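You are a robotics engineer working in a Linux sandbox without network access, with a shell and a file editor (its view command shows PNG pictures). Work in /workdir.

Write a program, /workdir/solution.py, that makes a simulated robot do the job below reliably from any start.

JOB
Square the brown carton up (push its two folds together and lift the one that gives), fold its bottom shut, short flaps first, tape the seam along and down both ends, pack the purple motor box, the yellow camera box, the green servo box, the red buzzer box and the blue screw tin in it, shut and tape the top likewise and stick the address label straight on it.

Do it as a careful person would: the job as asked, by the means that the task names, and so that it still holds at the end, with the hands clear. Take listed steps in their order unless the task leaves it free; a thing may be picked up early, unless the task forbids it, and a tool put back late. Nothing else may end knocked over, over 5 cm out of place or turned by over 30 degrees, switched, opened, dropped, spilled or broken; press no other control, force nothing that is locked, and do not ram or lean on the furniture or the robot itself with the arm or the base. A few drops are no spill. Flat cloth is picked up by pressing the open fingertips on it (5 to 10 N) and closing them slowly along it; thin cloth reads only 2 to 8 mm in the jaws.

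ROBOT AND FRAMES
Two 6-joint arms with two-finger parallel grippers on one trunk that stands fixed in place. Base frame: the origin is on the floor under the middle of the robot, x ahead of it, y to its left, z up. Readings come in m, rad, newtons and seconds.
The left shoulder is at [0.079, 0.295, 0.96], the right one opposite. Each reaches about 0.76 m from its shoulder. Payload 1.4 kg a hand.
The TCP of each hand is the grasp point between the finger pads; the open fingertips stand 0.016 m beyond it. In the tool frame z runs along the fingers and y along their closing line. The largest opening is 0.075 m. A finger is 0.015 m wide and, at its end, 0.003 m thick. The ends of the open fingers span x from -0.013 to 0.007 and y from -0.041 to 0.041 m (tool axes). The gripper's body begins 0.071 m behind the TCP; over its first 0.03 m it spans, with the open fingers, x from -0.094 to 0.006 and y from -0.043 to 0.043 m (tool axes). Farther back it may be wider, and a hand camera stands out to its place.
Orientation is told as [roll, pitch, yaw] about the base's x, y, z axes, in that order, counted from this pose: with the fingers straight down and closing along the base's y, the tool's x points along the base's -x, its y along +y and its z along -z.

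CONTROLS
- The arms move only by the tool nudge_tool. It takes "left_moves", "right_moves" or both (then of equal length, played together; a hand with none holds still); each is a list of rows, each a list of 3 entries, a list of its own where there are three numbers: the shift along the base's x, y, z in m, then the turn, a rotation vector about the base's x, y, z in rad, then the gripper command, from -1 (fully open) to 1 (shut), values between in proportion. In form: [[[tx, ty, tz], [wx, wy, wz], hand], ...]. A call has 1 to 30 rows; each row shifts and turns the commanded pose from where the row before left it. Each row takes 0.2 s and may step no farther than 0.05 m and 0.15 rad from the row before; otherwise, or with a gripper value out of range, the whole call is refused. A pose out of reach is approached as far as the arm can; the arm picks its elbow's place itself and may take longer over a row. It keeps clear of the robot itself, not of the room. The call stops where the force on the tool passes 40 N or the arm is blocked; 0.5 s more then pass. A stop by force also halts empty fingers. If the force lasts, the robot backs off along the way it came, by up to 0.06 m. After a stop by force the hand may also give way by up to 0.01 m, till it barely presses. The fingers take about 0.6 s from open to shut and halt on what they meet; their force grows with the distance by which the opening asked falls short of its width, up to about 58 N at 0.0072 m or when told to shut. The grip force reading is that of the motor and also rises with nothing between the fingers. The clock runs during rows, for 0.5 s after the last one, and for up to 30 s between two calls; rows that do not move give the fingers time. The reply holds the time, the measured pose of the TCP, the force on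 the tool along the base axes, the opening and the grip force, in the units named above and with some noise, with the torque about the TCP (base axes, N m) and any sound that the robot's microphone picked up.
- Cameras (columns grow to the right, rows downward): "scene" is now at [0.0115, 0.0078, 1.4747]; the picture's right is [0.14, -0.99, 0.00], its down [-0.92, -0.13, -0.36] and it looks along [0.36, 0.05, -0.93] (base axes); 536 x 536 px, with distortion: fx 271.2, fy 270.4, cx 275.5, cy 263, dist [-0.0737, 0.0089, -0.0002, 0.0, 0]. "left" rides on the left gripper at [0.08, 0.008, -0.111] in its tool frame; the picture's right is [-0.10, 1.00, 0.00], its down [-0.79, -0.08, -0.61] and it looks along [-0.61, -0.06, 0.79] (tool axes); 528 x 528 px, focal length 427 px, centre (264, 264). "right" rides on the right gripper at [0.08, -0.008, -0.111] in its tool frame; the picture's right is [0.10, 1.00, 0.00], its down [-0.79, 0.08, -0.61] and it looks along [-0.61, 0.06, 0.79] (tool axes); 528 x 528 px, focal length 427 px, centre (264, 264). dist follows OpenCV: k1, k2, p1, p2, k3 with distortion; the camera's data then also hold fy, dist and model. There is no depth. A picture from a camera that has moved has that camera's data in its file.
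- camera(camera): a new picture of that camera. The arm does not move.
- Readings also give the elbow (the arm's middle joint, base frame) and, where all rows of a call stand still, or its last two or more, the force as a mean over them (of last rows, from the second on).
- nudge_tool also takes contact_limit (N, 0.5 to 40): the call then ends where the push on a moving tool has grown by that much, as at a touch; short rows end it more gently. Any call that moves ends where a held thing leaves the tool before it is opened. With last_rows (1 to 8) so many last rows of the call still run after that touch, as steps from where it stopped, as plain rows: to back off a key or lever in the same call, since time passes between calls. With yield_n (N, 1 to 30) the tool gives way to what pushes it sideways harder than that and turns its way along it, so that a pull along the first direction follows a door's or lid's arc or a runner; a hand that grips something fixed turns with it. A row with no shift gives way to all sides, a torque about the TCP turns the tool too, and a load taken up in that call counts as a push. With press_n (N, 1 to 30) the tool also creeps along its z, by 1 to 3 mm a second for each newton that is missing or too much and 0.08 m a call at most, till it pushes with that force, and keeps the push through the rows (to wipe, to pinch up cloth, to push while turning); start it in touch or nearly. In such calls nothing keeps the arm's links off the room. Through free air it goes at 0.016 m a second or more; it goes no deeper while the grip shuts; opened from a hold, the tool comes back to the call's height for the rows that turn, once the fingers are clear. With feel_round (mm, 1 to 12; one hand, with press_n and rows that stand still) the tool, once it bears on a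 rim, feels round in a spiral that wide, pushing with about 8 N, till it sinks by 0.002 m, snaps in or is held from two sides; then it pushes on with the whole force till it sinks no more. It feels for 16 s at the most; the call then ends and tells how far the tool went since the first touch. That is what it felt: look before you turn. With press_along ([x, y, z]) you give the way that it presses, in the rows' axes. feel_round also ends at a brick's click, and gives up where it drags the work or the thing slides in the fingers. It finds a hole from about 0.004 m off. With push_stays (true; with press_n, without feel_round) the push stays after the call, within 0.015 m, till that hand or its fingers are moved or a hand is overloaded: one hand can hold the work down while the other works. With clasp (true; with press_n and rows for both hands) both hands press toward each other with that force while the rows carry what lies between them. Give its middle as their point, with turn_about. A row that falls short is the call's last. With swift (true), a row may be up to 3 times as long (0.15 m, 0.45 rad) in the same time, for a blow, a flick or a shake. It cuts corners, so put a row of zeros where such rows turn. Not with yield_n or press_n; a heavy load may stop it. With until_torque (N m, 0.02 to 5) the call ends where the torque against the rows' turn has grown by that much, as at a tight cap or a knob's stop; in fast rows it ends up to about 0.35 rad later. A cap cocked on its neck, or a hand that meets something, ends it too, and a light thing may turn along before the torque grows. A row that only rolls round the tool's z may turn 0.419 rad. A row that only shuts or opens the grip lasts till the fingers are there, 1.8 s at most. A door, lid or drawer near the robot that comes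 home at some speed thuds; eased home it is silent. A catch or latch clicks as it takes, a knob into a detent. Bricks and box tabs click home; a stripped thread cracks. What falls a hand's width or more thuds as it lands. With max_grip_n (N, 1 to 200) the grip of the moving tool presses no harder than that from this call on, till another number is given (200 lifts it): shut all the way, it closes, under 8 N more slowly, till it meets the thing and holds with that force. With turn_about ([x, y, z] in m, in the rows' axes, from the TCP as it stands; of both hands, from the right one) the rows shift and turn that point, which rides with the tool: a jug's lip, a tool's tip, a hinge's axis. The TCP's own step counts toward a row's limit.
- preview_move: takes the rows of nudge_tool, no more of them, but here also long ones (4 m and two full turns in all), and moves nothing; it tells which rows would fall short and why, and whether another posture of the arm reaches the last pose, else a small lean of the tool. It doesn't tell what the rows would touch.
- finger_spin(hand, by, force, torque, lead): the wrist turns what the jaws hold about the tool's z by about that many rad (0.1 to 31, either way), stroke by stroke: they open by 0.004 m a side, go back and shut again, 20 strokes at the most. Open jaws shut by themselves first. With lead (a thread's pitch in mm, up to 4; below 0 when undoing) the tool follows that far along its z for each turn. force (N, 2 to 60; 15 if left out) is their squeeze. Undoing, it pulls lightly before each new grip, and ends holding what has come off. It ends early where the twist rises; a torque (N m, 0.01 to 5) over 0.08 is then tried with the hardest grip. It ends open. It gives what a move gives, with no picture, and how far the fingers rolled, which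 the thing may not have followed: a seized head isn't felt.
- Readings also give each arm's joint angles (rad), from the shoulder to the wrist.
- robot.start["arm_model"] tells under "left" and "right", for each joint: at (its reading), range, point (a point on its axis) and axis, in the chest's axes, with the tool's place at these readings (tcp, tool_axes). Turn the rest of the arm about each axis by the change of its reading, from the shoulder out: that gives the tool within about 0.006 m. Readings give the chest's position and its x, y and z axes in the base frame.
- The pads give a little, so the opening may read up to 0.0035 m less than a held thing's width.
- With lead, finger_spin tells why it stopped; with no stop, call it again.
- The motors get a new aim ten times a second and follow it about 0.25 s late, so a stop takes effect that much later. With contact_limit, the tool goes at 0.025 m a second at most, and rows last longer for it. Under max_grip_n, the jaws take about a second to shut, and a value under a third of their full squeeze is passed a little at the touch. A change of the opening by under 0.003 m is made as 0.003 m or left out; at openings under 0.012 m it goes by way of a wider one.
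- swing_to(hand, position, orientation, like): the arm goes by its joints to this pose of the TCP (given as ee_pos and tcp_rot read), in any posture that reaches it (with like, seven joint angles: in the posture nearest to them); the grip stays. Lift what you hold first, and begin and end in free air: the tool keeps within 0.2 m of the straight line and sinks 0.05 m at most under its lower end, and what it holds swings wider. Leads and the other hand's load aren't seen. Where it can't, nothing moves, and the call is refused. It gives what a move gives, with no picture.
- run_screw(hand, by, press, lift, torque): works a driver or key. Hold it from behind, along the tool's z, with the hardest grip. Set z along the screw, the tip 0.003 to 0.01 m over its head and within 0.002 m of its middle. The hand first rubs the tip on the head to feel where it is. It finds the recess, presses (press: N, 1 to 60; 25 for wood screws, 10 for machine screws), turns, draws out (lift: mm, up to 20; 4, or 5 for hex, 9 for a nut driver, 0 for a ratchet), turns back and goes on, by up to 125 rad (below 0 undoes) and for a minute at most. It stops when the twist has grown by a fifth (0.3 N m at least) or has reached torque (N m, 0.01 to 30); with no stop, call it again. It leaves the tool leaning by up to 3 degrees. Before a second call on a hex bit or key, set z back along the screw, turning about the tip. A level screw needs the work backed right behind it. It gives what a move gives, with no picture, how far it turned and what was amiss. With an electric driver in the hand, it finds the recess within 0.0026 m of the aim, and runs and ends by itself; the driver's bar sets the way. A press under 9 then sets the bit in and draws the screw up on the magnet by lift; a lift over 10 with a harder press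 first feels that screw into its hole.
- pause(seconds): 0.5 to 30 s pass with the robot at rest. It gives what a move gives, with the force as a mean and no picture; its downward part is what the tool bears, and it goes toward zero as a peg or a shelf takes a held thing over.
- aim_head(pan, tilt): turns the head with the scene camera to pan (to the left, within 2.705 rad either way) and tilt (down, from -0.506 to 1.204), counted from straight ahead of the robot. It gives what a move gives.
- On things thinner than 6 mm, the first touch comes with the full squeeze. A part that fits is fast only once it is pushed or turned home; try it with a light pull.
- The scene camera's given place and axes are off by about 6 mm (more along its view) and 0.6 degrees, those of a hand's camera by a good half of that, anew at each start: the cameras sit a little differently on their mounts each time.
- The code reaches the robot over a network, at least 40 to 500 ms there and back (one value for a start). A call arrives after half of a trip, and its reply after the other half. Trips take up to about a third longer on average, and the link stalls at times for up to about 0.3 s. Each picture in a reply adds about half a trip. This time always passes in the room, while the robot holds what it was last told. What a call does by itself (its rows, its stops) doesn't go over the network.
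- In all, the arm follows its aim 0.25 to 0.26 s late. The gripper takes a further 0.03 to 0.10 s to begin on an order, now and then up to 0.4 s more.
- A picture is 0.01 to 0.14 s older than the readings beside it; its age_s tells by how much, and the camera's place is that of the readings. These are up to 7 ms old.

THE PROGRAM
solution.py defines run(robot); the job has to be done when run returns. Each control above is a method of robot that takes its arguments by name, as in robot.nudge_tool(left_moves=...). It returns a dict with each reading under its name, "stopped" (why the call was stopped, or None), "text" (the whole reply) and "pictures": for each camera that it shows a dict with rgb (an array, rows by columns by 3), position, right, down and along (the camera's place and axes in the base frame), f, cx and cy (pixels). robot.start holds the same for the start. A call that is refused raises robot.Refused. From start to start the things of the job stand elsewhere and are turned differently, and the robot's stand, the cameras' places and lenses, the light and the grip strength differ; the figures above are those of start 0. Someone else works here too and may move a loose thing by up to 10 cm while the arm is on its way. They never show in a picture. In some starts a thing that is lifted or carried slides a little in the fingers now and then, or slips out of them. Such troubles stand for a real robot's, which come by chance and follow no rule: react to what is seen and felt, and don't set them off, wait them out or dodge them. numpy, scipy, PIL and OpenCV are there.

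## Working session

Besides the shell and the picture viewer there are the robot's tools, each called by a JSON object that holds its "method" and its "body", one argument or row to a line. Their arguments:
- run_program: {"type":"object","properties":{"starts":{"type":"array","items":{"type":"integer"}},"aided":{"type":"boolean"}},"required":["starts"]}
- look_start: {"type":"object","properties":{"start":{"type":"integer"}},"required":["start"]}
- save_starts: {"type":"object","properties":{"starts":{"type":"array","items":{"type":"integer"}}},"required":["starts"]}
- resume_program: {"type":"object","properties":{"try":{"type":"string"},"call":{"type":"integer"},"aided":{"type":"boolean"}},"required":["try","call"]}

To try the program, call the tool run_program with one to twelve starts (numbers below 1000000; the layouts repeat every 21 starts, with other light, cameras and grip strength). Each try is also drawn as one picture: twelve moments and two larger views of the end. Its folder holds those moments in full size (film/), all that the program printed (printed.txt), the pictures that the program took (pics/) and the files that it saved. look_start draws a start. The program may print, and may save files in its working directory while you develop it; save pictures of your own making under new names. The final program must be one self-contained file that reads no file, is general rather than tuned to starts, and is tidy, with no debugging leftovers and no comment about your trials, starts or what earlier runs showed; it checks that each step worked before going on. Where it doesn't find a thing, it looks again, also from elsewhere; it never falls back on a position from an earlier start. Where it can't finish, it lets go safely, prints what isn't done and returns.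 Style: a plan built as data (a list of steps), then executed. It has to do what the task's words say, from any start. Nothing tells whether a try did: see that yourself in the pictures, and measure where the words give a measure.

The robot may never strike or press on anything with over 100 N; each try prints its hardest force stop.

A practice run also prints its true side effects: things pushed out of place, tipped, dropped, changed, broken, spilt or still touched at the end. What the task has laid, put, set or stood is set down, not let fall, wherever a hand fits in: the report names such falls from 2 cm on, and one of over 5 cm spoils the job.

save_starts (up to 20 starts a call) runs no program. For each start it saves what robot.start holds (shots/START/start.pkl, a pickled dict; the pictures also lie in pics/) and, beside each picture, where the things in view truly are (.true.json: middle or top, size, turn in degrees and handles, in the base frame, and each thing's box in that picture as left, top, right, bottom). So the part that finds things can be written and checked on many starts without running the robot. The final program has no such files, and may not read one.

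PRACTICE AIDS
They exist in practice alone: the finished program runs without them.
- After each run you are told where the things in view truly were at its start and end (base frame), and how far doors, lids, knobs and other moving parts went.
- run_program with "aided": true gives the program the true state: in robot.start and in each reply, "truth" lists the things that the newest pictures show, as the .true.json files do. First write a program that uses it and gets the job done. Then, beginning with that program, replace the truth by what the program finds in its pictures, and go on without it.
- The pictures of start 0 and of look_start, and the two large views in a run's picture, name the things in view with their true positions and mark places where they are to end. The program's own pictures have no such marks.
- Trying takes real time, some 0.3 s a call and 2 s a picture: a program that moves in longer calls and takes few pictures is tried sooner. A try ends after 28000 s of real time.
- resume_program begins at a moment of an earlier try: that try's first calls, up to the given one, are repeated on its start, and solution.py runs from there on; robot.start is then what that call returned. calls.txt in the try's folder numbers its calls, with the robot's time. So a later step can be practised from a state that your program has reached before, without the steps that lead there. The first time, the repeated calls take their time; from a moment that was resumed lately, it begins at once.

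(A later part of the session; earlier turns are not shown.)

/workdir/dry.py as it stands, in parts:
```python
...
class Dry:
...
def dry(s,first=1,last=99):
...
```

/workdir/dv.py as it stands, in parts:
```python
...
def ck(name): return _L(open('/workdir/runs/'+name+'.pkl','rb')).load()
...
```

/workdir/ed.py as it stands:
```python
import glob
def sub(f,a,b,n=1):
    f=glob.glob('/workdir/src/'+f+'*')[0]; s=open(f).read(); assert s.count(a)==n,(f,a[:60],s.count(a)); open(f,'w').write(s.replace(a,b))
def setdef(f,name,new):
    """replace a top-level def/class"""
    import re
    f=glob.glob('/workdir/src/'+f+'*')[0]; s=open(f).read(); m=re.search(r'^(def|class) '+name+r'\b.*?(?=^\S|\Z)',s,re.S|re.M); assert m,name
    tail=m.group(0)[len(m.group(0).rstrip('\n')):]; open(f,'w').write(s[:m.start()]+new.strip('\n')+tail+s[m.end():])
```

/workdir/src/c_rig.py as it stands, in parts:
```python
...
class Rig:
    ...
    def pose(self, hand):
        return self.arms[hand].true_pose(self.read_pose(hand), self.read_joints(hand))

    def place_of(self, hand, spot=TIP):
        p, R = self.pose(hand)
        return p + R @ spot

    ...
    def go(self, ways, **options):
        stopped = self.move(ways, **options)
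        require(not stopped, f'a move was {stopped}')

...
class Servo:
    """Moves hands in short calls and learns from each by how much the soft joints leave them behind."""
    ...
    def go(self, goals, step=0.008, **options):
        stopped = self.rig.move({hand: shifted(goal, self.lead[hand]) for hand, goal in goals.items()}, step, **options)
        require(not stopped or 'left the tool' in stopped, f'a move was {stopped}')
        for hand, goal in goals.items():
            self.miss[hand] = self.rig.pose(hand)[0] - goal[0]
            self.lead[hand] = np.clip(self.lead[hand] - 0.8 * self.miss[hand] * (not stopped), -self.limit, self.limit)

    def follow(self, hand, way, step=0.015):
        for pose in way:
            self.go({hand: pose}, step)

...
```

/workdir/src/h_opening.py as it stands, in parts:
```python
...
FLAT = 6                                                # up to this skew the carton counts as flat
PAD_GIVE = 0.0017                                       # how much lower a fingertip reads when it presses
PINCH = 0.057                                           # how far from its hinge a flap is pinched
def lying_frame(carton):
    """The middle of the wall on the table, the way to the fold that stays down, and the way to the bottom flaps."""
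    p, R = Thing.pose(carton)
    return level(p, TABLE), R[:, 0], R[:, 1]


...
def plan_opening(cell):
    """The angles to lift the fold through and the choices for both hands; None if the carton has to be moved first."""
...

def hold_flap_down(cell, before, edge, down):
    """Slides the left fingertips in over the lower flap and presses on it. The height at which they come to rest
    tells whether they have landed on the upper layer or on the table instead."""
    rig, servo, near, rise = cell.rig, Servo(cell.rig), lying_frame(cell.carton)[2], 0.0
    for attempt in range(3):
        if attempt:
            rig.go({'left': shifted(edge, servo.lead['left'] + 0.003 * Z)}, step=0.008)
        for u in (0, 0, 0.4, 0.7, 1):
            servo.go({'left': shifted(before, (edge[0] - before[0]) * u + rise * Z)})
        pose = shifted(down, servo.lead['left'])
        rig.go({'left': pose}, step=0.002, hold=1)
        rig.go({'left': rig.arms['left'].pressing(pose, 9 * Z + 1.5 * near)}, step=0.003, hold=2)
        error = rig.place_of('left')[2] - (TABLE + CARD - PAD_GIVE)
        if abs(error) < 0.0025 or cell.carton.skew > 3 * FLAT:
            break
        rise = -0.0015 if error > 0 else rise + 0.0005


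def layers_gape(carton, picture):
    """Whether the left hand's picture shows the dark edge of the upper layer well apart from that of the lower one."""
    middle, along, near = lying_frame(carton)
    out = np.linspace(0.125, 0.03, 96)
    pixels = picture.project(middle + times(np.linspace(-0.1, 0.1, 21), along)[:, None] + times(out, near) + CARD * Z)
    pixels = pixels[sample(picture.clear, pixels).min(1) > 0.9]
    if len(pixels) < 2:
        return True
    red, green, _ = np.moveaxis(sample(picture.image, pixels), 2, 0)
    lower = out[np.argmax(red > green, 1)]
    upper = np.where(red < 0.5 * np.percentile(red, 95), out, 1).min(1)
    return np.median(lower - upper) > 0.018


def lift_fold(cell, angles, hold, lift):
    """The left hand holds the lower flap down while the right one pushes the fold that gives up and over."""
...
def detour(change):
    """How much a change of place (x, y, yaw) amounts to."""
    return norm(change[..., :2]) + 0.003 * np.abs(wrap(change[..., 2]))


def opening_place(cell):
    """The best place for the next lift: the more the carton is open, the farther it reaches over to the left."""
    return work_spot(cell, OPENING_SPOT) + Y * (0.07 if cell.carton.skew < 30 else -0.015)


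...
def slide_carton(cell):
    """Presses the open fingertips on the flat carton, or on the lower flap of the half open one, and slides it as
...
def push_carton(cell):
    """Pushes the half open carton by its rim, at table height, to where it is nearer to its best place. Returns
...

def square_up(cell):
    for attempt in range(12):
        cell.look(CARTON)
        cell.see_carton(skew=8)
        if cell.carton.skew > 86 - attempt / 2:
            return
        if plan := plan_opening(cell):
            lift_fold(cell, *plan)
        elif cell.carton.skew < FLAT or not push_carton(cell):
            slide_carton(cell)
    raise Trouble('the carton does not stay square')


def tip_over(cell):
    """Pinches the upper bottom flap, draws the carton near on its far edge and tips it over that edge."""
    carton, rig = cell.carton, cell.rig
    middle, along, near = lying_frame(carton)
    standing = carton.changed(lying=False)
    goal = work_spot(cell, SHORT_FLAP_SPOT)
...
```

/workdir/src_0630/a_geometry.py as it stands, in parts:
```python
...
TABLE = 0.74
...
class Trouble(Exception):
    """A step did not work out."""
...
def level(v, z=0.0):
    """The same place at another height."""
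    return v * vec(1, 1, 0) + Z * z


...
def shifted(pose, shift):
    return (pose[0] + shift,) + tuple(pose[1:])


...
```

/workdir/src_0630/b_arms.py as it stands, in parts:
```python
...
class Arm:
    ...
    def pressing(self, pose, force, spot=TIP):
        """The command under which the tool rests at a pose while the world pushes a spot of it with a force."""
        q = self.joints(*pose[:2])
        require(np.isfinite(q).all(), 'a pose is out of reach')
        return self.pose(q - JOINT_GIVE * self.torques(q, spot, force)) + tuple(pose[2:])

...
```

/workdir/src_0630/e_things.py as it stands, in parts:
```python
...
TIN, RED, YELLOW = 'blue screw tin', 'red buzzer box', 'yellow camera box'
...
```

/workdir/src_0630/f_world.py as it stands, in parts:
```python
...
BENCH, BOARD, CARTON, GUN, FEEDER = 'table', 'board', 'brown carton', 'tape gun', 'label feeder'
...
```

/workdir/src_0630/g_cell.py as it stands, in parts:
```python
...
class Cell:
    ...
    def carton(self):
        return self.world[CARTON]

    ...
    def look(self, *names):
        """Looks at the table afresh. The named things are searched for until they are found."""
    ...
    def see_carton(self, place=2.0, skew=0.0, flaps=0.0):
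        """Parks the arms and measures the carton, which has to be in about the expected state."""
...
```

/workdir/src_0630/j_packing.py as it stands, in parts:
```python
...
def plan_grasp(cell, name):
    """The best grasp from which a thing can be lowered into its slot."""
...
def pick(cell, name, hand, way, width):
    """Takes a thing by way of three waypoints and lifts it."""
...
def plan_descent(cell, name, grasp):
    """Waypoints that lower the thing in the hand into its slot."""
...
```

```bash
cd /workdir; cat > t.py <<'E'
from ed import *
sub('h',"np.median(lower - upper) > 0.018","np.median(lower - upper) > 0.016")
setdef('h','hold_flap_down','''
def press_down(cell, pose, lead, depth):
    """Lowers the left fingertips until they touch, and presses. Returns the height at which they come to rest."""
    rig, near = cell.rig, lying_frame(cell.carton)[2]
    rig.go({'left': shifted(pose, lead - depth * Z)}, step=0.002, hold=1)
    touch = shifted(pose, level(lead, (rig.pose('left')[0] - pose[0])[2]))
    rig.go({'left': rig.arms['left'].pressing(touch, 9 * Z + 1.2 * near)}, step=0.003, hold=2)
    return rig.place_of('left')[2] - TABLE


def hold_flap_down(cell, before, edge, down):
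    """Slides the left fingertips in over the lower flap and presses on it. On the flat carton they feel for the upper
    layer first; their height then tells whether they have landed on that layer or on the table instead of the ledge."""
    rig, servo, flat, error = cell.rig, Servo(cell.rig), cell.carton.skew < FLAT, 0.0
    if flat:
        top = shifted(down, 0.0055 * Z - 0.006 * lying_frame(cell.carton)[2])
        servo.follow('left', [shifted(top, 0.01 * Z), shifted(top, 0.005 * Z)])
        error = np.clip(press_down(cell, top, level(servo.lead['left']), 0.004) - ON_TOP, -0.004, 0.004)
        rig.go({'left': [top, shifted(top, 0.01 * Z), shifted(before, 0.012 * Z)]}, step=0.005)
    rise = error
    for attempt in range(3):
        if attempt:
            rig.go({'left': shifted(edge, servo.lead['left'] + 0.003 * Z)}, step=0.008)
        for u in (0, 0, 0.4, 0.7, 1):
            servo.go({'left': shifted(before, (edge[0] - before[0]) * u + rise * Z)})
        over_ledge = press_down(cell, shifted(down, error * Z), servo.lead['left'], 0.0025) - ON_LEDGE - error
        if abs(over_ledge) < 0.002 or not flat:
            break
        rise = error - 0.0012 * (over_ledge > 0)
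''')
sub('h',"PAD_GIVE = 0.0017                                       # how much lower a fingertip reads when it presses","ON_LEDGE, ON_TOP = 0.0013, 0.0063                       # heights of fingertips that press on the flat carton")
setdef('h','square_up','''
def square_up(cell):
    lifts = 0
    for attempt in range(12):
        cell.look(CARTON)
        cell.see_carton(skew=8)
        if cell.carton.skew > 86 - attempt / 2:
            return
        flat = cell.carton.skew < FLAT
        astray = flat and lifts > 1 and detour(cell.carton.place - opening_place(cell)) > 0.08
        if not astray and (plan := plan_opening(cell)):
            lift_fold(cell, *plan)
            lifts += 1
        elif flat or not push_carton(cell):
            slide_carton(cell)
            lifts = 0
    raise Trouble('the carton does not stay square')
''')
E
python t.py; grep -n "see 4[89]\|see 5[0-4]" runs/099_start26/printed.txt | cut -c1-100; sed -n 488,503p runs/099_start26/log.txt | cut -c1-130; cat > t62.py <<'E'
from dry import *
import dry,glob
for name in sys.argv[1:]:
    cell,n,T=ck(name)
    r=Dry(); c=Cell(r); r.cell=c; c.world=cell.world; c.padding=0; dry.LOG=[]; dry.V=True
    g=plan_grasp(c,YELLOW); print(c.world[YELLOW].place,g.pitch,g.width,g.choice.score)
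    pick(c,YELLOW,'right',g.choice.way,g.width); h=c.held['right']; print(h.pose[0],h.width)
    for d in [(0,0,0),(0.003,0,0),(-0.003,0,0),(0,0,0.003),(0,0,-0.003),(0.006,0,0),(-0.006,0,0),(0,0,-0.006)]:
        c.held['right']=h._replace(pose=(h.pose[0]+d,h.pose[1])); dry.LOG=[]
        try: plan_descent(c,YELLOW,g); print(d,dry.LOG)
        except Trouble as e: print(d,e)
E
python t62.py 099_start26/s14
```

```text
49:   see 494 mine 0.441,0.031,91 sk88 fl[  1 -28   0 -29] | true 0.441,0.036,0.787,-88 up1.00 RT-31
52:   see 511 mine 0.441,0.031,91 sk88 fl[  1 -28   0 -29] | true 0.441,0.036,0.787,-88 up1.00 RT-31
55:   see 528 mine 0.441,0.031,91 sk87 fl[  1 -28   0 -28] | true 0.441,0.036,0.787,-88 up1.00 RT-31
58:   see 545 mine 0.441,0.031,91 sk88 fl[  1 -28   0 -29] | true 0.441,0.036,0.787,-88 up1.00 RT-31
488 885 2 pack:2256/set_down:2135 rF[-6 -4  2] o49.0 465.1,76.6,22.2  
489 887 4 pack:2256/set_down:2137 rF[1 1 2] o61.0 467.4,78.1,22.3  
490 890 12 pack:2256/set_down:2139 rF[4 3 0] o61.0 452.5,77.7,183.9  
491 0 right pack:2257   
492 0 scene pack:2257   
493 895 20 park:1329/travel:1307 rF[ 3 -2  2] o61.0 339.6,-423.9,297.2  
494 0 scene pack:2247/look:1381   
495 900 11 pick:2099/travel:1307 rF[-7  0  1] o61.0 493.2,-260.6,69.0  
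496 0 right pick:2100/confirm:1401   
497 0 scene pick:2100/confirm:1401   
498 902 3 pick:2101/follow:547 rF[0 0 2] o61.0 492.8,-260.8,40.3  
499 903 3 pick:2101/follow:547 rF[0 0 2] o61.0 495.8,-260.5,9.7  
500 904 1 pick:2101/follow:547 rF[0 0 3] o61.0 497.0,-260.3,8.6  
501 907 4 pack:2255/pick:2103 rF[-2  0  1] o41.7 497.6,-259.3,8.0  
502 908 4 pack:2255/pick:2112 rF[ 0  1 -3] o41.7 497.0,-260.4,64.1  
503 910 4 let_go_safely:2753 rF[ 0  0 -3] o41.7 496.5,-261.6,104.7  
[ 0.491  -0.2598 93.4226] 10.0 0.062 0.5485
[0.001  0.     0.0059] 0.042
(0, 0, 0) no pose in plan_descent right m0.51@2/6 q[ 0.7   0.91  0.98  1.02  1.48 -0.93] n22/24 gap 0.000 extra@5
(0.003, 0, 0) ['plan_descent:r m0.29 s0.01']
(-0.003, 0, 0) no pose in plan_descent right m0.52@2/6 q[ 0.7   0.9   1.    1.01  1.47 -0.94] n22/24 gap -0.003 extra@5
(0, 0, 0.003) ['plan_descent:r m0.31 s-0.05']
(0, 0, -0.003) no pose in plan_descent right m0.52@2/6 q[ 0.7   0.92  0.99  1.01  1.48 -0.93] n22/24 gap -0.001 extra@5
(0.006, 0, 0) ['plan_descent:r m0.26 s0.11']
(-0.006, 0, 0) no pose in plan_descent right m0.53@2/6 q[ 0.69  0.9   1.02  1.    1.47 -0.94] n22/24 gap -0.005 extra@5
(0, 0, -0.006) no pose in plan_descent right m0.53@2/6 q[ 0.7   0.92  0.99  1.01  1.48 -0.93] n22/24 gap -0.002 extra@5
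```

```bash
cd /workdir && wc -l src/*.py && cat src/j_packing.py
```

```text
   170 src/a_geometry.py
   222 src/b_arms.py
   170 src/c_rig.py
   255 src/d_pictures.py
   244 src/e_things.py
   144 src/f_world.py
   310 src/g_cell.py
   319 src/h_opening.py
   248 src/i_folding.py
   213 src/j_packing.py
   332 src/k_taping.py
   119 src/l_label.py
    85 src/y_plan.py
  2831 total

# ---------------------------------------------------------------------------------------------------------------------
# Picking the things up, setting them aside and packing them
# ---------------------------------------------------------------------------------------------------------------------

# The hand that packs a thing, its place in the carton (to the left, ahead) and how far the hand may lean there. The
# places leave room for the short flaps to be folded far in.
Slot = namedtuple('Slot', 'hand left ahead leans')
SLOTS = {TIN: Slot('right', 0.085, 0, (36, 50)), RED: Slot('left', -0.068, 0, (25, 40)),
         GREEN: Slot('right', 0.027, 0.027, (12, 25)), YELLOW: Slot('right', -0.018, 0.027, (5, 12)),
         PURPLE: Slot('left', 0, -0.028, (5, 15))}
FLOOR = TABLE + 0.0065
Grasp = namedtuple('Grasp', 'choice pitch width')
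Held = namedtuple('Held', 'name item width pose way')   # its pose in the tool frame, and the way it was taken by


def grasps(item, awkward=False):
    """Ways to take a thing from above: groups of (facing, pitch, offset from its middle, width between the jaws).
    For packing, an oblong thing is taken by its ends, so that it comes to lie across the carton."""
    pitches = range(-15 * awkward, 56, 5)
    if item.round:
        return [(*options(range(0, 360, 15), pitches, [0]), item.size[0])]
    groups = ((90, 270), *item.size[:2]), ((0, 180), *item.size[1::-1])
    return [(*options(item.place[2] + vec(*turns), pitches, vec(0, 1, -1)[:1 + 2 * awkward] * (depth / 2 - 0.011)), width)
            for turns, width, depth in groups[:1 + int(awkward or item.size[0] == item.size[1])]]


def grasp_poses(item, facing, pitch, offset, heights):
    point = level(item.place, TABLE + max(item.size[2] - 0.012, 0.02)) + times(offset, heading(facing))
    return point + times(heights, Z), tool(leaning(heading(facing), pitch), -heading(facing))


def plan_grasp(cell, name):
    """The best grasp from which a thing can be lowered into its slot."""
    item, slot, found = cell.world[name], SLOTS[name], []
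    for (facing, pitch, offset, width), slack in itertools.product(grasps(item), (0.02, 0.013)):
        mismatch = np.abs(pitch - np.clip(pitch, *slot.leans))
        cost = 0.006 * mismatch + 0.001 * np.abs(pitch - np.mean(slot.leans)) + 9 * (mismatch > 25) - 15 * slack
        poses = grasp_poses(item, facing, pitch, offset, vec(0.06, 0.03, 0))
        choice = cell.choose(slot.hand, poses, width + slack, cost, (name, BENCH), room=0.008)
        if choice.way and mismatch[choice.index] <= 25:
            found.append(Grasp(choice, pitch[choice.index, 0], width + slack))
    return max(found, key=lambda grasp: grasp.choice.score, default=None)


def pick(cell, name, hand, way, width):
    """Takes a thing by way of three waypoints and lifts it."""
    rig = cell.rig
    cell.travel(hand, way[0], width)
    way = cell.confirm(name, way, hand, 'scene')
    Servo(rig).follow(hand, [way[1], way[2], way[2]])
    item = cell.world[name]
    if np.abs(rig.jaws(hand, 0, max_grip_n=20) - item.size).min() > 0.006:
        rig.jaws(hand, width)
        rig.move({hand: way[0]}, 0.02)
        raise Trouble(f'the fingers missed the {name}')
    (p, R), (centre, axes) = rig.pose(hand), cell.world.things.pop(name).pose()
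    spot = (centre - p) @ R * vec(1, 0, 1)
    cell.load[hand] = np.array([np.r_[spot, norm(item.size) / 2 - 0.008]])
    cell.held[hand] = Held(name, item, rig.opening(hand), (spot, R.T @ axes), way)
    with carrying(cell, hand):
        rig.go({hand: way[0]}, step=0.02)


@contextlib.contextmanager
def carrying(cell, hand):
    """Watches over the thing in a hand. If it gets lost on the way, it has to be looked for afresh."""
    held = cell.held[hand]
    try:
        yield
    finally:
        if cell.rig.opening(hand) < held.width - 0.008:
            cell.load[hand], cell.world.things[held.name] = NO_LOAD, cell.held.pop(hand).item
            cell.lost.add(held.name)
            raise Trouble(f'the {held.name} slipped out of the fingers')


def set_down(cell, hand, way, into=None):
    """Lowers the thing in a hand along some waypoints, opens the jaws a little and comes back the same way."""
    servo = Servo(cell.rig)
    with carrying(cell, hand):
        cell.travel(hand, way[0])
        way = cell.confirm(into, way, 'scene') if into else way
        for pose in way:
            servo.go({hand: pose}, step=0.015)
            require(cell.rig.opening(hand) > cell.held[hand].width - 0.008, 'the hand is empty')
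    cell.rig.jaws(hand, cell.held.pop(hand).width + 0.012)
    cell.load[hand] = NO_LOAD
    cell.rig.go({hand: [shifted(pose, servo.lead[hand]) for pose in way[-2::-1]]}, step=0.02)


def free_places(cell, name, keep_out):
    """Places on the table for a thing, the best first: near, clear of all else, and outside the work's area."""
    item, world = cell.world[name], cell.world
    points = grid(np.arange(0.28, 0.66, 0.015), np.arange(-0.5, 0.5, 0.015), [TABLE + item.height]).T
    points = points[(world[BENCH].room(points) > 0.035) & (norm(points - item.pose()[0]) < 0.3)]
    gap = box_gaps(points[:, None], 0.03, world.boxes(name, BENCH)).min(1)
    if keep_out:
        gap = np.minimum(gap, (norm(points[:, None] - keep_out[0]) - keep_out[1]).min(1) - 0.022)
    middle = level(work_spot(cell, TAPING_SPOT), points[0, 2])
    cost = (0.3 * norm(points - item.pose()[0]) + 2 * np.maximum(0.04 - gap, 0)
            + 2 * np.maximum(0.21 - norm(points - middle), 0)
            + np.maximum(0.04 - box_gaps(points[:, None], 0.03, (cell.gun_rest or world[GUN]).boxes()).min(1), 0))
    return points[gap > 0.012][np.argsort(cost[gap > 0.012])]


def set_aside(cell, name, keep_out=None):
    """Moves a thing to a free place, turned so that it can be packed from there. Returns whether there was a way."""
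    item, world, home = cell.world[name], cell.world, cell.rig.arms[SLOTS[name].hand].home
    blocked = None
    for point in free_places(cell, name, keep_out)[:120:3]:
        moved = item.changed(place=level(point, bearing(point - home) + 90))
        cell.world = world.having({name: moved})
        later = plan_grasp(cell, name)
        cell.world = world
        if not later or later.choice.blockers:
            continue
        found, period = [], 180 if item.size[0] > item.size[1] else 90
        for (facing, pitch, offset, width), hand, slack in itertools.product(grasps(item, True), SIDE, (0.02, 0.013)):
            turn = wrap(moved.place[2] - item.place[2], period) * (not item.round)
            poses = zip(grasp_poses(item, facing, pitch, offset, vec(0.06, 0.03, 0)),
                        grasp_poses(moved, facing + turn, pitch, offset, vec(0.06, 0.02, 0.001)))
            poses = [np.concatenate([np.broadcast_to(part, (len(pitch), 3) + part.shape[2:]) for part in pair], 1)
                     for pair in poses]
            cost = 0.002 * np.abs(pitch) + 12 * np.abs(offset) - 15 * slack
            choice = cell.choose(hand, poses, width + slack, cost, (name, BENCH), room=0.008)
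            found.append((choice, width + slack))
        choice, width = max(found, key=lambda pair: pair[0].score)
        if choice.way and not choice.blockers:
            break
        blocked = blocked or choice.blockers and choice
    else:
        if blocked:
            raise InTheWay(blocked.blockers, blocked.swept)
        return False
    pick(cell, name, choice.hand, choice.way[:3], width)
    set_down(cell, choice.hand, choice.way[3:])
    cell.world.things[name] = moved
    return True


def plan_descent(cell, name, grasp):
    """Waypoints that lower the thing in the hand into its slot."""
    slot, carton = SLOTS[name], cell.carton
    (_, item, width, held, _), left = cell.held[slot.hand], carton.side(Y)[2]
    ahead, inwards = away(left), -left * SIDE[slot.hand]
    lean, extra = options(np.linspace(*slot.leans, 4), range(0, 41, 8))
    u = vec(1, 0.75, 0.5, 0.25, 0.1, 0)
    R = about(np.cross(-Z, ahead), 7 * slot.ahead / 0.027) @ tool(leaning(inwards, lean), -inwards)
    corners = held[0] + grid(*((-h, h) for h in item.size / 2 * (0.85, 0.85, 1) ** np.int_(item.round))).T @ held[1].T
    drop = apply(R[:, :, None], corners)[..., 2].min(-1)
    middle = level(carton.place) + left * slot.left + ahead * slot.ahead
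    p = level(middle - apply(R, held[0])) + times(FLOOR + 0.001 - drop, Z)
    p = p + times(u, 0.165 * Z - 0.6 * slot.ahead * ahead)
    outwards = heading(bearing(middle - cell.rig.arms[slot.hand].home))
    R = about(np.cross(outwards, Z), extra * np.maximum(2 * u - 1, 0)) @ R
    walls = [plate._replace(half=plate.half - 0.004) for plate in carton.boxes()]
    cost = 0.006 * np.abs(lean - grasp.pitch) + 0.002 * extra
    return best_of(cell.choose(slot.hand, (p, R), width + 0.004, cost, (CARTON, BENCH), walls, room=0.008)).way


def in_carton(cell, name, pictures):
    """Whether pictures show a thing's colour inside the carton."""
    item, (p, R) = Item(name), cell.carton.pose()
    points = level(p, FLOOR + 0.8 * item.size[2]) + grid(np.arange(-0.104, 0.105, 0.004),
                                                         np.arange(-0.068, 0.069, 0.004), [0]).T @ R.T
    for picture in pictures:
        shown = points[sample(picture.likeness(item.colour) * picture.clear, picture.project(points)[:, None])[:, 0] > 0.5]
        for plate in cell.carton.solids():
            shown = shown[entry(plate.corners, picture.p, shown - picture.p) > 1]
        if len(shown) * 0.004 ** 2 > 0.15 * item.area:
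            return True
    return False


def make_graspable(cell, name):
    """Sets a thing down where the packing hand can take it; if it stands too near the carton, that goes away first."""
    if not set_aside(cell, name):
        carton = cell.carton
        drag(cell, carton.place + 0.06 * unit(level(carton.place - cell.world[name].place)))
        cell.look(CARTON, name)
        require(set_aside(cell, name, carton.surroundings(0.03)), f'the {name} cannot be taken')
    cell.look(name)


def is_packed(cell, name, closely):
    """Looks for a thing in the carton: with the head, and closely with a hand as well."""
    cell.park()
    if in_carton(cell, name, cell.pictures('scene')):
        return True
    views = (cell.view(hand, cell.carton.pose()[0], 0.1 * X - 0.25 * SIDE[hand] * Y - Z, 0.3) for hand in SIDE)
    return closely and any(in_carton(cell, name, [view]) for view in views)


def pack(cell, name):
    hand = SLOTS[name].hand
    cell.look(CARTON)
    if not is_packed(cell, name, name in cell.lost):
        cell.look(name)
        if not plan_grasp(cell, name):
            make_graspable(cell, name)
        slide_to(cell, PACKING_SPOT, 2)
        require(grasp := plan_grasp(cell, name), f'the {name} cannot be taken')
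        item = cell.world[name]
        pick(cell, name, hand, best_of(grasp.choice).way, grasp.width)
        set_down(cell, hand, plan_descent(cell, name, grasp), CARTON)
        if not in_carton(cell, name, cell.pictures(hand, 'scene')) and not is_packed(cell, name, True):
            cell.world.things[name] = item
            cell.lost.add(name)
            raise Trouble(f'the {name} is not in the carton')
    cell.world.things.pop(name, None)
    cell.lost.discard(name)
```

```bash
cd /workdir && cat t62.py; cat src/e_things.py
```

```text
from dry import *
import dry,glob
for name in sys.argv[1:]:
    cell,n,T=ck(name)
    r=Dry(); c=Cell(r); r.cell=c; c.world=cell.world; c.padding=0; dry.LOG=[]; dry.V=True
    g=plan_grasp(c,YELLOW); print(c.world[YELLOW].place,g.pitch,g.width,g.choice.score)
    pick(c,YELLOW,'right',g.choice.way,g.width); h=c.held['right']; print(h.pose[0],h.width)
    for d in [(0,0,0),(0.003,0,0),(-0.003,0,0),(0,0,0.003),(0,0,-0.003),(0.006,0,0),(-0.006,0,0),(0,0,-0.006)]:
        c.held['right']=h._replace(pose=(h.pose[0]+d,h.pose[1])); dry.LOG=[]
        try: plan_descent(c,YELLOW,g); print(d,dry.LOG)
        except Trouble as e: print(d,e)

# ---------------------------------------------------------------------------------------------------------------------
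# The things on the table
# ---------------------------------------------------------------------------------------------------------------------

TIN, RED, YELLOW = 'blue screw tin', 'red buzzer box', 'yellow camera box'
GREEN, PURPLE = 'green servo box', 'purple motor box'
SIZES = {TIN: vec(0.043, 0.043, 0.032), RED: vec(0.052, 0.028, 0.026), YELLOW: vec(0.042, 0.042, 0.036),
         GREEN: vec(0.050, 0.030, 0.034), PURPLE: vec(0.045, 0.045, 0.048)}
LABEL = vec(0.114, 0.076, 0.0004)

# The tape gun in its own frame: x to the nose, y to its back, z along the roller.
ROLLER, ROLL = vec(0.143, -0.052, 0), vec(0.036, 0.0085, 0)
GUN_BALLS = np.array([(x, -0.017, 0, 0.019) for x in (-0.14, -0.11, -0.08, -0.05)]
                     + [(*(ROLL + 0.03 * heading(a)), 0.034) for a in range(0, 360, 60)]
                     + [(x, y, z, 0.014) for x, y in ((0.144, -0.053), (0.134, -0.035), (0.11, -0.04))
                        for z in (-0.016, 0.016)])

# The carton in its own frame: x along the seams, z along the walls' height.
LENGTH, WIDTH, FLAP, CARD = 0.22, 0.15, 0.076, 0.003
HALF = vec(0.1135, 0.078, 0.0475)                       # outside, with the flaps shut
LONG_HINGE, SHORT_HINGE = 0.045, 0.042


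class Thing:
    """Something that stands at a place (x, y, yaw), with its middle at some height over the table. It shows from
    above as a patch of its colour and area around its mark; turns are the yaws worth trying on such a patch."""

    height, mark, turns = 0.0, np.zeros(3), (0, 90)
    doubt = vec(0.008, 0.008, 8)

    def __init__(self, place=(0, 0, 0)):
        self.place = np.array(place, float)

    def changed(self, **changes):
        other = copy.deepcopy(self)
        other.__dict__.update(changes)
        return other

    def pose(self):
        return vec(*self.place[:2], TABLE + self.height), yawed(self.place[2])

    def part(self, centre, half):
        p, R = self.pose()
        return Box(p + R @ centre, R, np.array(half))

    def yaws(self, long_side):
        return long_side + np.array(self.turns)

    def solids(self):
        return [block(self.colour, box) for box in self.boxes()]

    def balls(self, radius=0.012):
        """Centres and radii of balls spread over the thing."""
        centres = [box.centre + grid(*(np.linspace(-h, h, 1 + int(h / 0.012)) * (h >= 0.012) for h in box.half)).T
                   @ box.axes.T for box in self.boxes()]
        return np.concatenate(centres), np.full(sum(map(len, centres)), radius)

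    def surroundings(self, radius):
        """Balls over the ground under and around the thing."""
        centres, radii = self.balls(radius)
        return level(centres, TABLE + 0.02), radii

    def credit(self, picture):
        """How well details other than the outline agree with a picture, up to about 1."""
        return 1.0


class Bench(Thing):
    colour, area, height, mark, doubt = 'table', 0.45, -0.04, Z * 0.04, vec(0.015, 0.015, 1)
    half = vec(0.313, 0.45, 0.04)

    def yaws(self, long_side):
        return [0]

    def boxes(self):
        return [self.part(np.zeros(3), self.half)]

    def solids(self):
        return [block(self.colour, self.part(Z * 0.039, self.half - Z * 0.039))]

    def neighbour(self):
        """The space of the things on the next bench."""
        return self.part(vec(0.2, -self.half[1] - 0.3, 0.03), (0.3, 0.24, 0.06))

    def room(self, points):
        """How far points are inside the top's edges."""
        p, R = self.pose()
        return (self.half - np.abs((points - p) @ R))[..., :2].min(-1)


class Board(Thing):
    """The sheet of instructions that leans at the back; its place is the middle of its lower edge."""

    colour, area, mark, doubt = 'white', 0.09, vec(0.07, 0, 0.13), vec(0.02, 0.02, 5)
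    width, length, lean = 0.42, 0.302, 28.6

    def yaws(self, long_side):
        return [-8, 8]

    def boxes(self):
        p, R = self.pose()
        R = R @ about(Y, self.lean)
        return [Box(p + R @ vec(0.002, 0, self.length / 2), R, vec(0.002, self.width / 2, self.length / 2)),
                self.part(vec(0.12, 0, 0.06), vec(0.06, self.width / 2, 0.06))]

    def solids(self):
        return [block('white', self.boxes()[0])]


class Item(Thing):
    turns = (0, 45, 90)

    def __init__(self, name):
        super().__init__()
        self.size, self.round, self.colour = SIZES[name], name == TIN, name.split()[0]
        self.height, self.mark, self.area = self.size[2] / 2, Z * self.size[2] / 4, 1.3 * self.size[0] * self.size[1]

    def boxes(self):
        return [self.part(np.zeros(3), self.size / 2)]

    def solids(self):
        return [drum(self.colour, *self.pose(), self.size[0] / 2, self.size[2])] if self.round else super().solids()


class Feeder(Thing):
    """The label feeder. Its place is that of the label, with x towards the label's free end."""

    colour, area, height, loaded = 'white', LABEL[0] * LABEL[1], 0.0752, True

    def yaws(self, long_side):
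        return [180 + wrap(long_side, 180)]

    def boxes(self):
        body = self.part(vec(-0.026, 0, -0.038), vec(0.061, 0.062, 0.0375))
        return [body] + [self.part(np.zeros(3), LABEL / 2)] * self.loaded

    def solids(self):
        return [block(colour, box) for colour, box in zip((None, 'white'), self.boxes())]


class Label(Thing):
    """The label on the shut carton."""

    colour, height = 'white', 2 * HALF[2] + 0.001

    def boxes(self):
        return [self.part(np.zeros(3), LABEL / 2)]


class Gun(Thing):
    colour, area, height, mark, turns = 'tape', 0.008, 0.029, ROLL + Z * 0.01, range(0, 360, 24)

    def boxes(self):
        return [self.part(ROLL, (0.05, 0.05, 0.029)), self.part(vec(-0.08, -0.018, -0.007), (0.074, 0.012, 0.022)),
                self.part(vec(0.12, -0.04, 0), (0.036, 0.024, 0.029))]

    def solids(self):
        return gun_solids(*self.pose())


def gun_solids(p, R):
    return [drum('tape', p + R @ (ROLL + Z * 0.001), R, 0.054, 0.0485),
            drum('red', p + R @ (ROLL + Z * 0.0253), R, 0.037, 0.002),
            block('red', Box(p + R @ vec(-0.0884, -0.018, 0.0005), R, vec(0.0645, 0.0095, 0.015))),
            drum('dark', p + R @ ROLLER, R, 0.0115, 0.0525)]


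class Carton(Thing):
    """The carton. While it lies on a long wall, its place is that wall's middle. skew is the angle at the fold that
    gives (90 when square). flaps holds the angles (0 straight on, 90 shut) of the flaps at -z and at +z, each in the
    order of the walls at -y, +x, +y and -x. When it stands, +z is the upper end."""

    colour, doubt = 'card', vec(0.008, 0.008, 3)

    def __init__(self):
        super().__init__()
        self.lying, self.skew, self.flaps = True, 2.0, np.zeros((2, 4))

    @property
    def height(self):
        return 0.004 if self.lying else 0.048 if self.flaps[0, 0] > 80 else LONG_HINGE + FLAP

    @property
    def mark(self):
        return vec(-cos(self.skew), 0, sin(self.skew)) * WIDTH / 2 * self.lying

    @property
    def area(self):
        return 0.09 if self.lying else 0.06

    def yaws(self, long_side):
        return long_side + vec(0, 180) if self.skew < 10 else self.place[2] + np.arange(-80, 81, 20)

    def pose(self):
        p, R = super().pose()
        return (p + R @ self.mark, R @ about(X, 90)) if self.lying else (p, R)

    def credit(self, picture):
        """The flat carton shows which way round it lies by the dark slots between its upper flaps."""
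        if self.skew > 10:
            return 1.0
        p, R = Thing.pose(self)
        x, y = np.meshgrid(np.linspace(-0.009, 0.009, 13), np.outer((-1, 1), np.linspace(0.055, 0.11, 8)))
        shade = sample(picture.image, picture.project(p + np.stack([x + LENGTH / 2 - WIDTH, y, 0 * x + 0.006], -1) @ R.T))
        return 0.7 + np.median(1 - shade[..., 0].min(1) / shade[..., 0].max(1))

    def side(self, direction):
        """Index, upper hinge and outward normal of the wall that faces most nearly in a direction."""
        walls = self.boxes()[::3]
        i = int(np.argmax([wall.axes[:, 2] @ direction for wall in walls]))
        return i, walls[i].centre + Z * walls[i].half[0], walls[i].axes[:, 2]

    def tape_shares(self, picture):
        """How much of the upper seam, and of its run down the near wall, is more vivid than the card beside it."""
        middle, along = self.pose()[0], self.side(-X)[2]
        seam = middle + HALF[2] * Z + times(np.linspace(-0.1, 0.1, 11), along)
        leg = middle + HALF[0] * along + times(np.linspace(0.016, 0.04, 4), Z)
        lanes = times(vec(0, 0.05, -0.05), np.cross(Z, along))
        vivid = [sample(picture.hsv, picture.project(points[:, None] + lanes))[..., 1] for points in (seam, leg)]
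        return [np.mean(lane[:, 0] - lane[:, 1:].max(1) > 0.1) for lane in vivid]

    def with_flap(self, side, angle):
        other = self.changed()
        other.flaps[1, side] = angle
        return other

    def boxes(self):
        """Each wall, followed by its two flaps."""
        (p, R), across = self.pose(), heading(180 - self.skew) * WIDTH
        folds = [(X * LENGTH * a + across * b) / 2 for a, b in ((-1, -1), (1, -1), (1, 1), (-1, 1), (-1, -1))]
        plates = []
        for i, (a, b) in enumerate(zip(folds, folds[1:])):
            along, hinge = unit(b - a), SHORT_HINGE if i % 2 else LONG_HINGE
            out, half = vec(along[1], -along[0], 0), norm(b - a) / 2
            middle = (a + b) / 2 + out * (CARD / 2 + 0.0005 * (i % 2))
            plates.append(Box(p + R @ middle, R @ np.array([Z, along, out]).T, vec(hinge, half, CARD / 2)))
            for end, angle in zip((-Z, Z), self.flaps[:, i]):
                up = end * cos(angle) - out * sin(angle)
                plates.append(Box(p + R @ (middle + end * hinge + up * FLAP / 2),
                                  R @ np.array([up, along, end * sin(angle) + out * cos(angle)]).T,
                                  vec(FLAP / 2, half - 0.0035, CARD / 2)))
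        return plates
```

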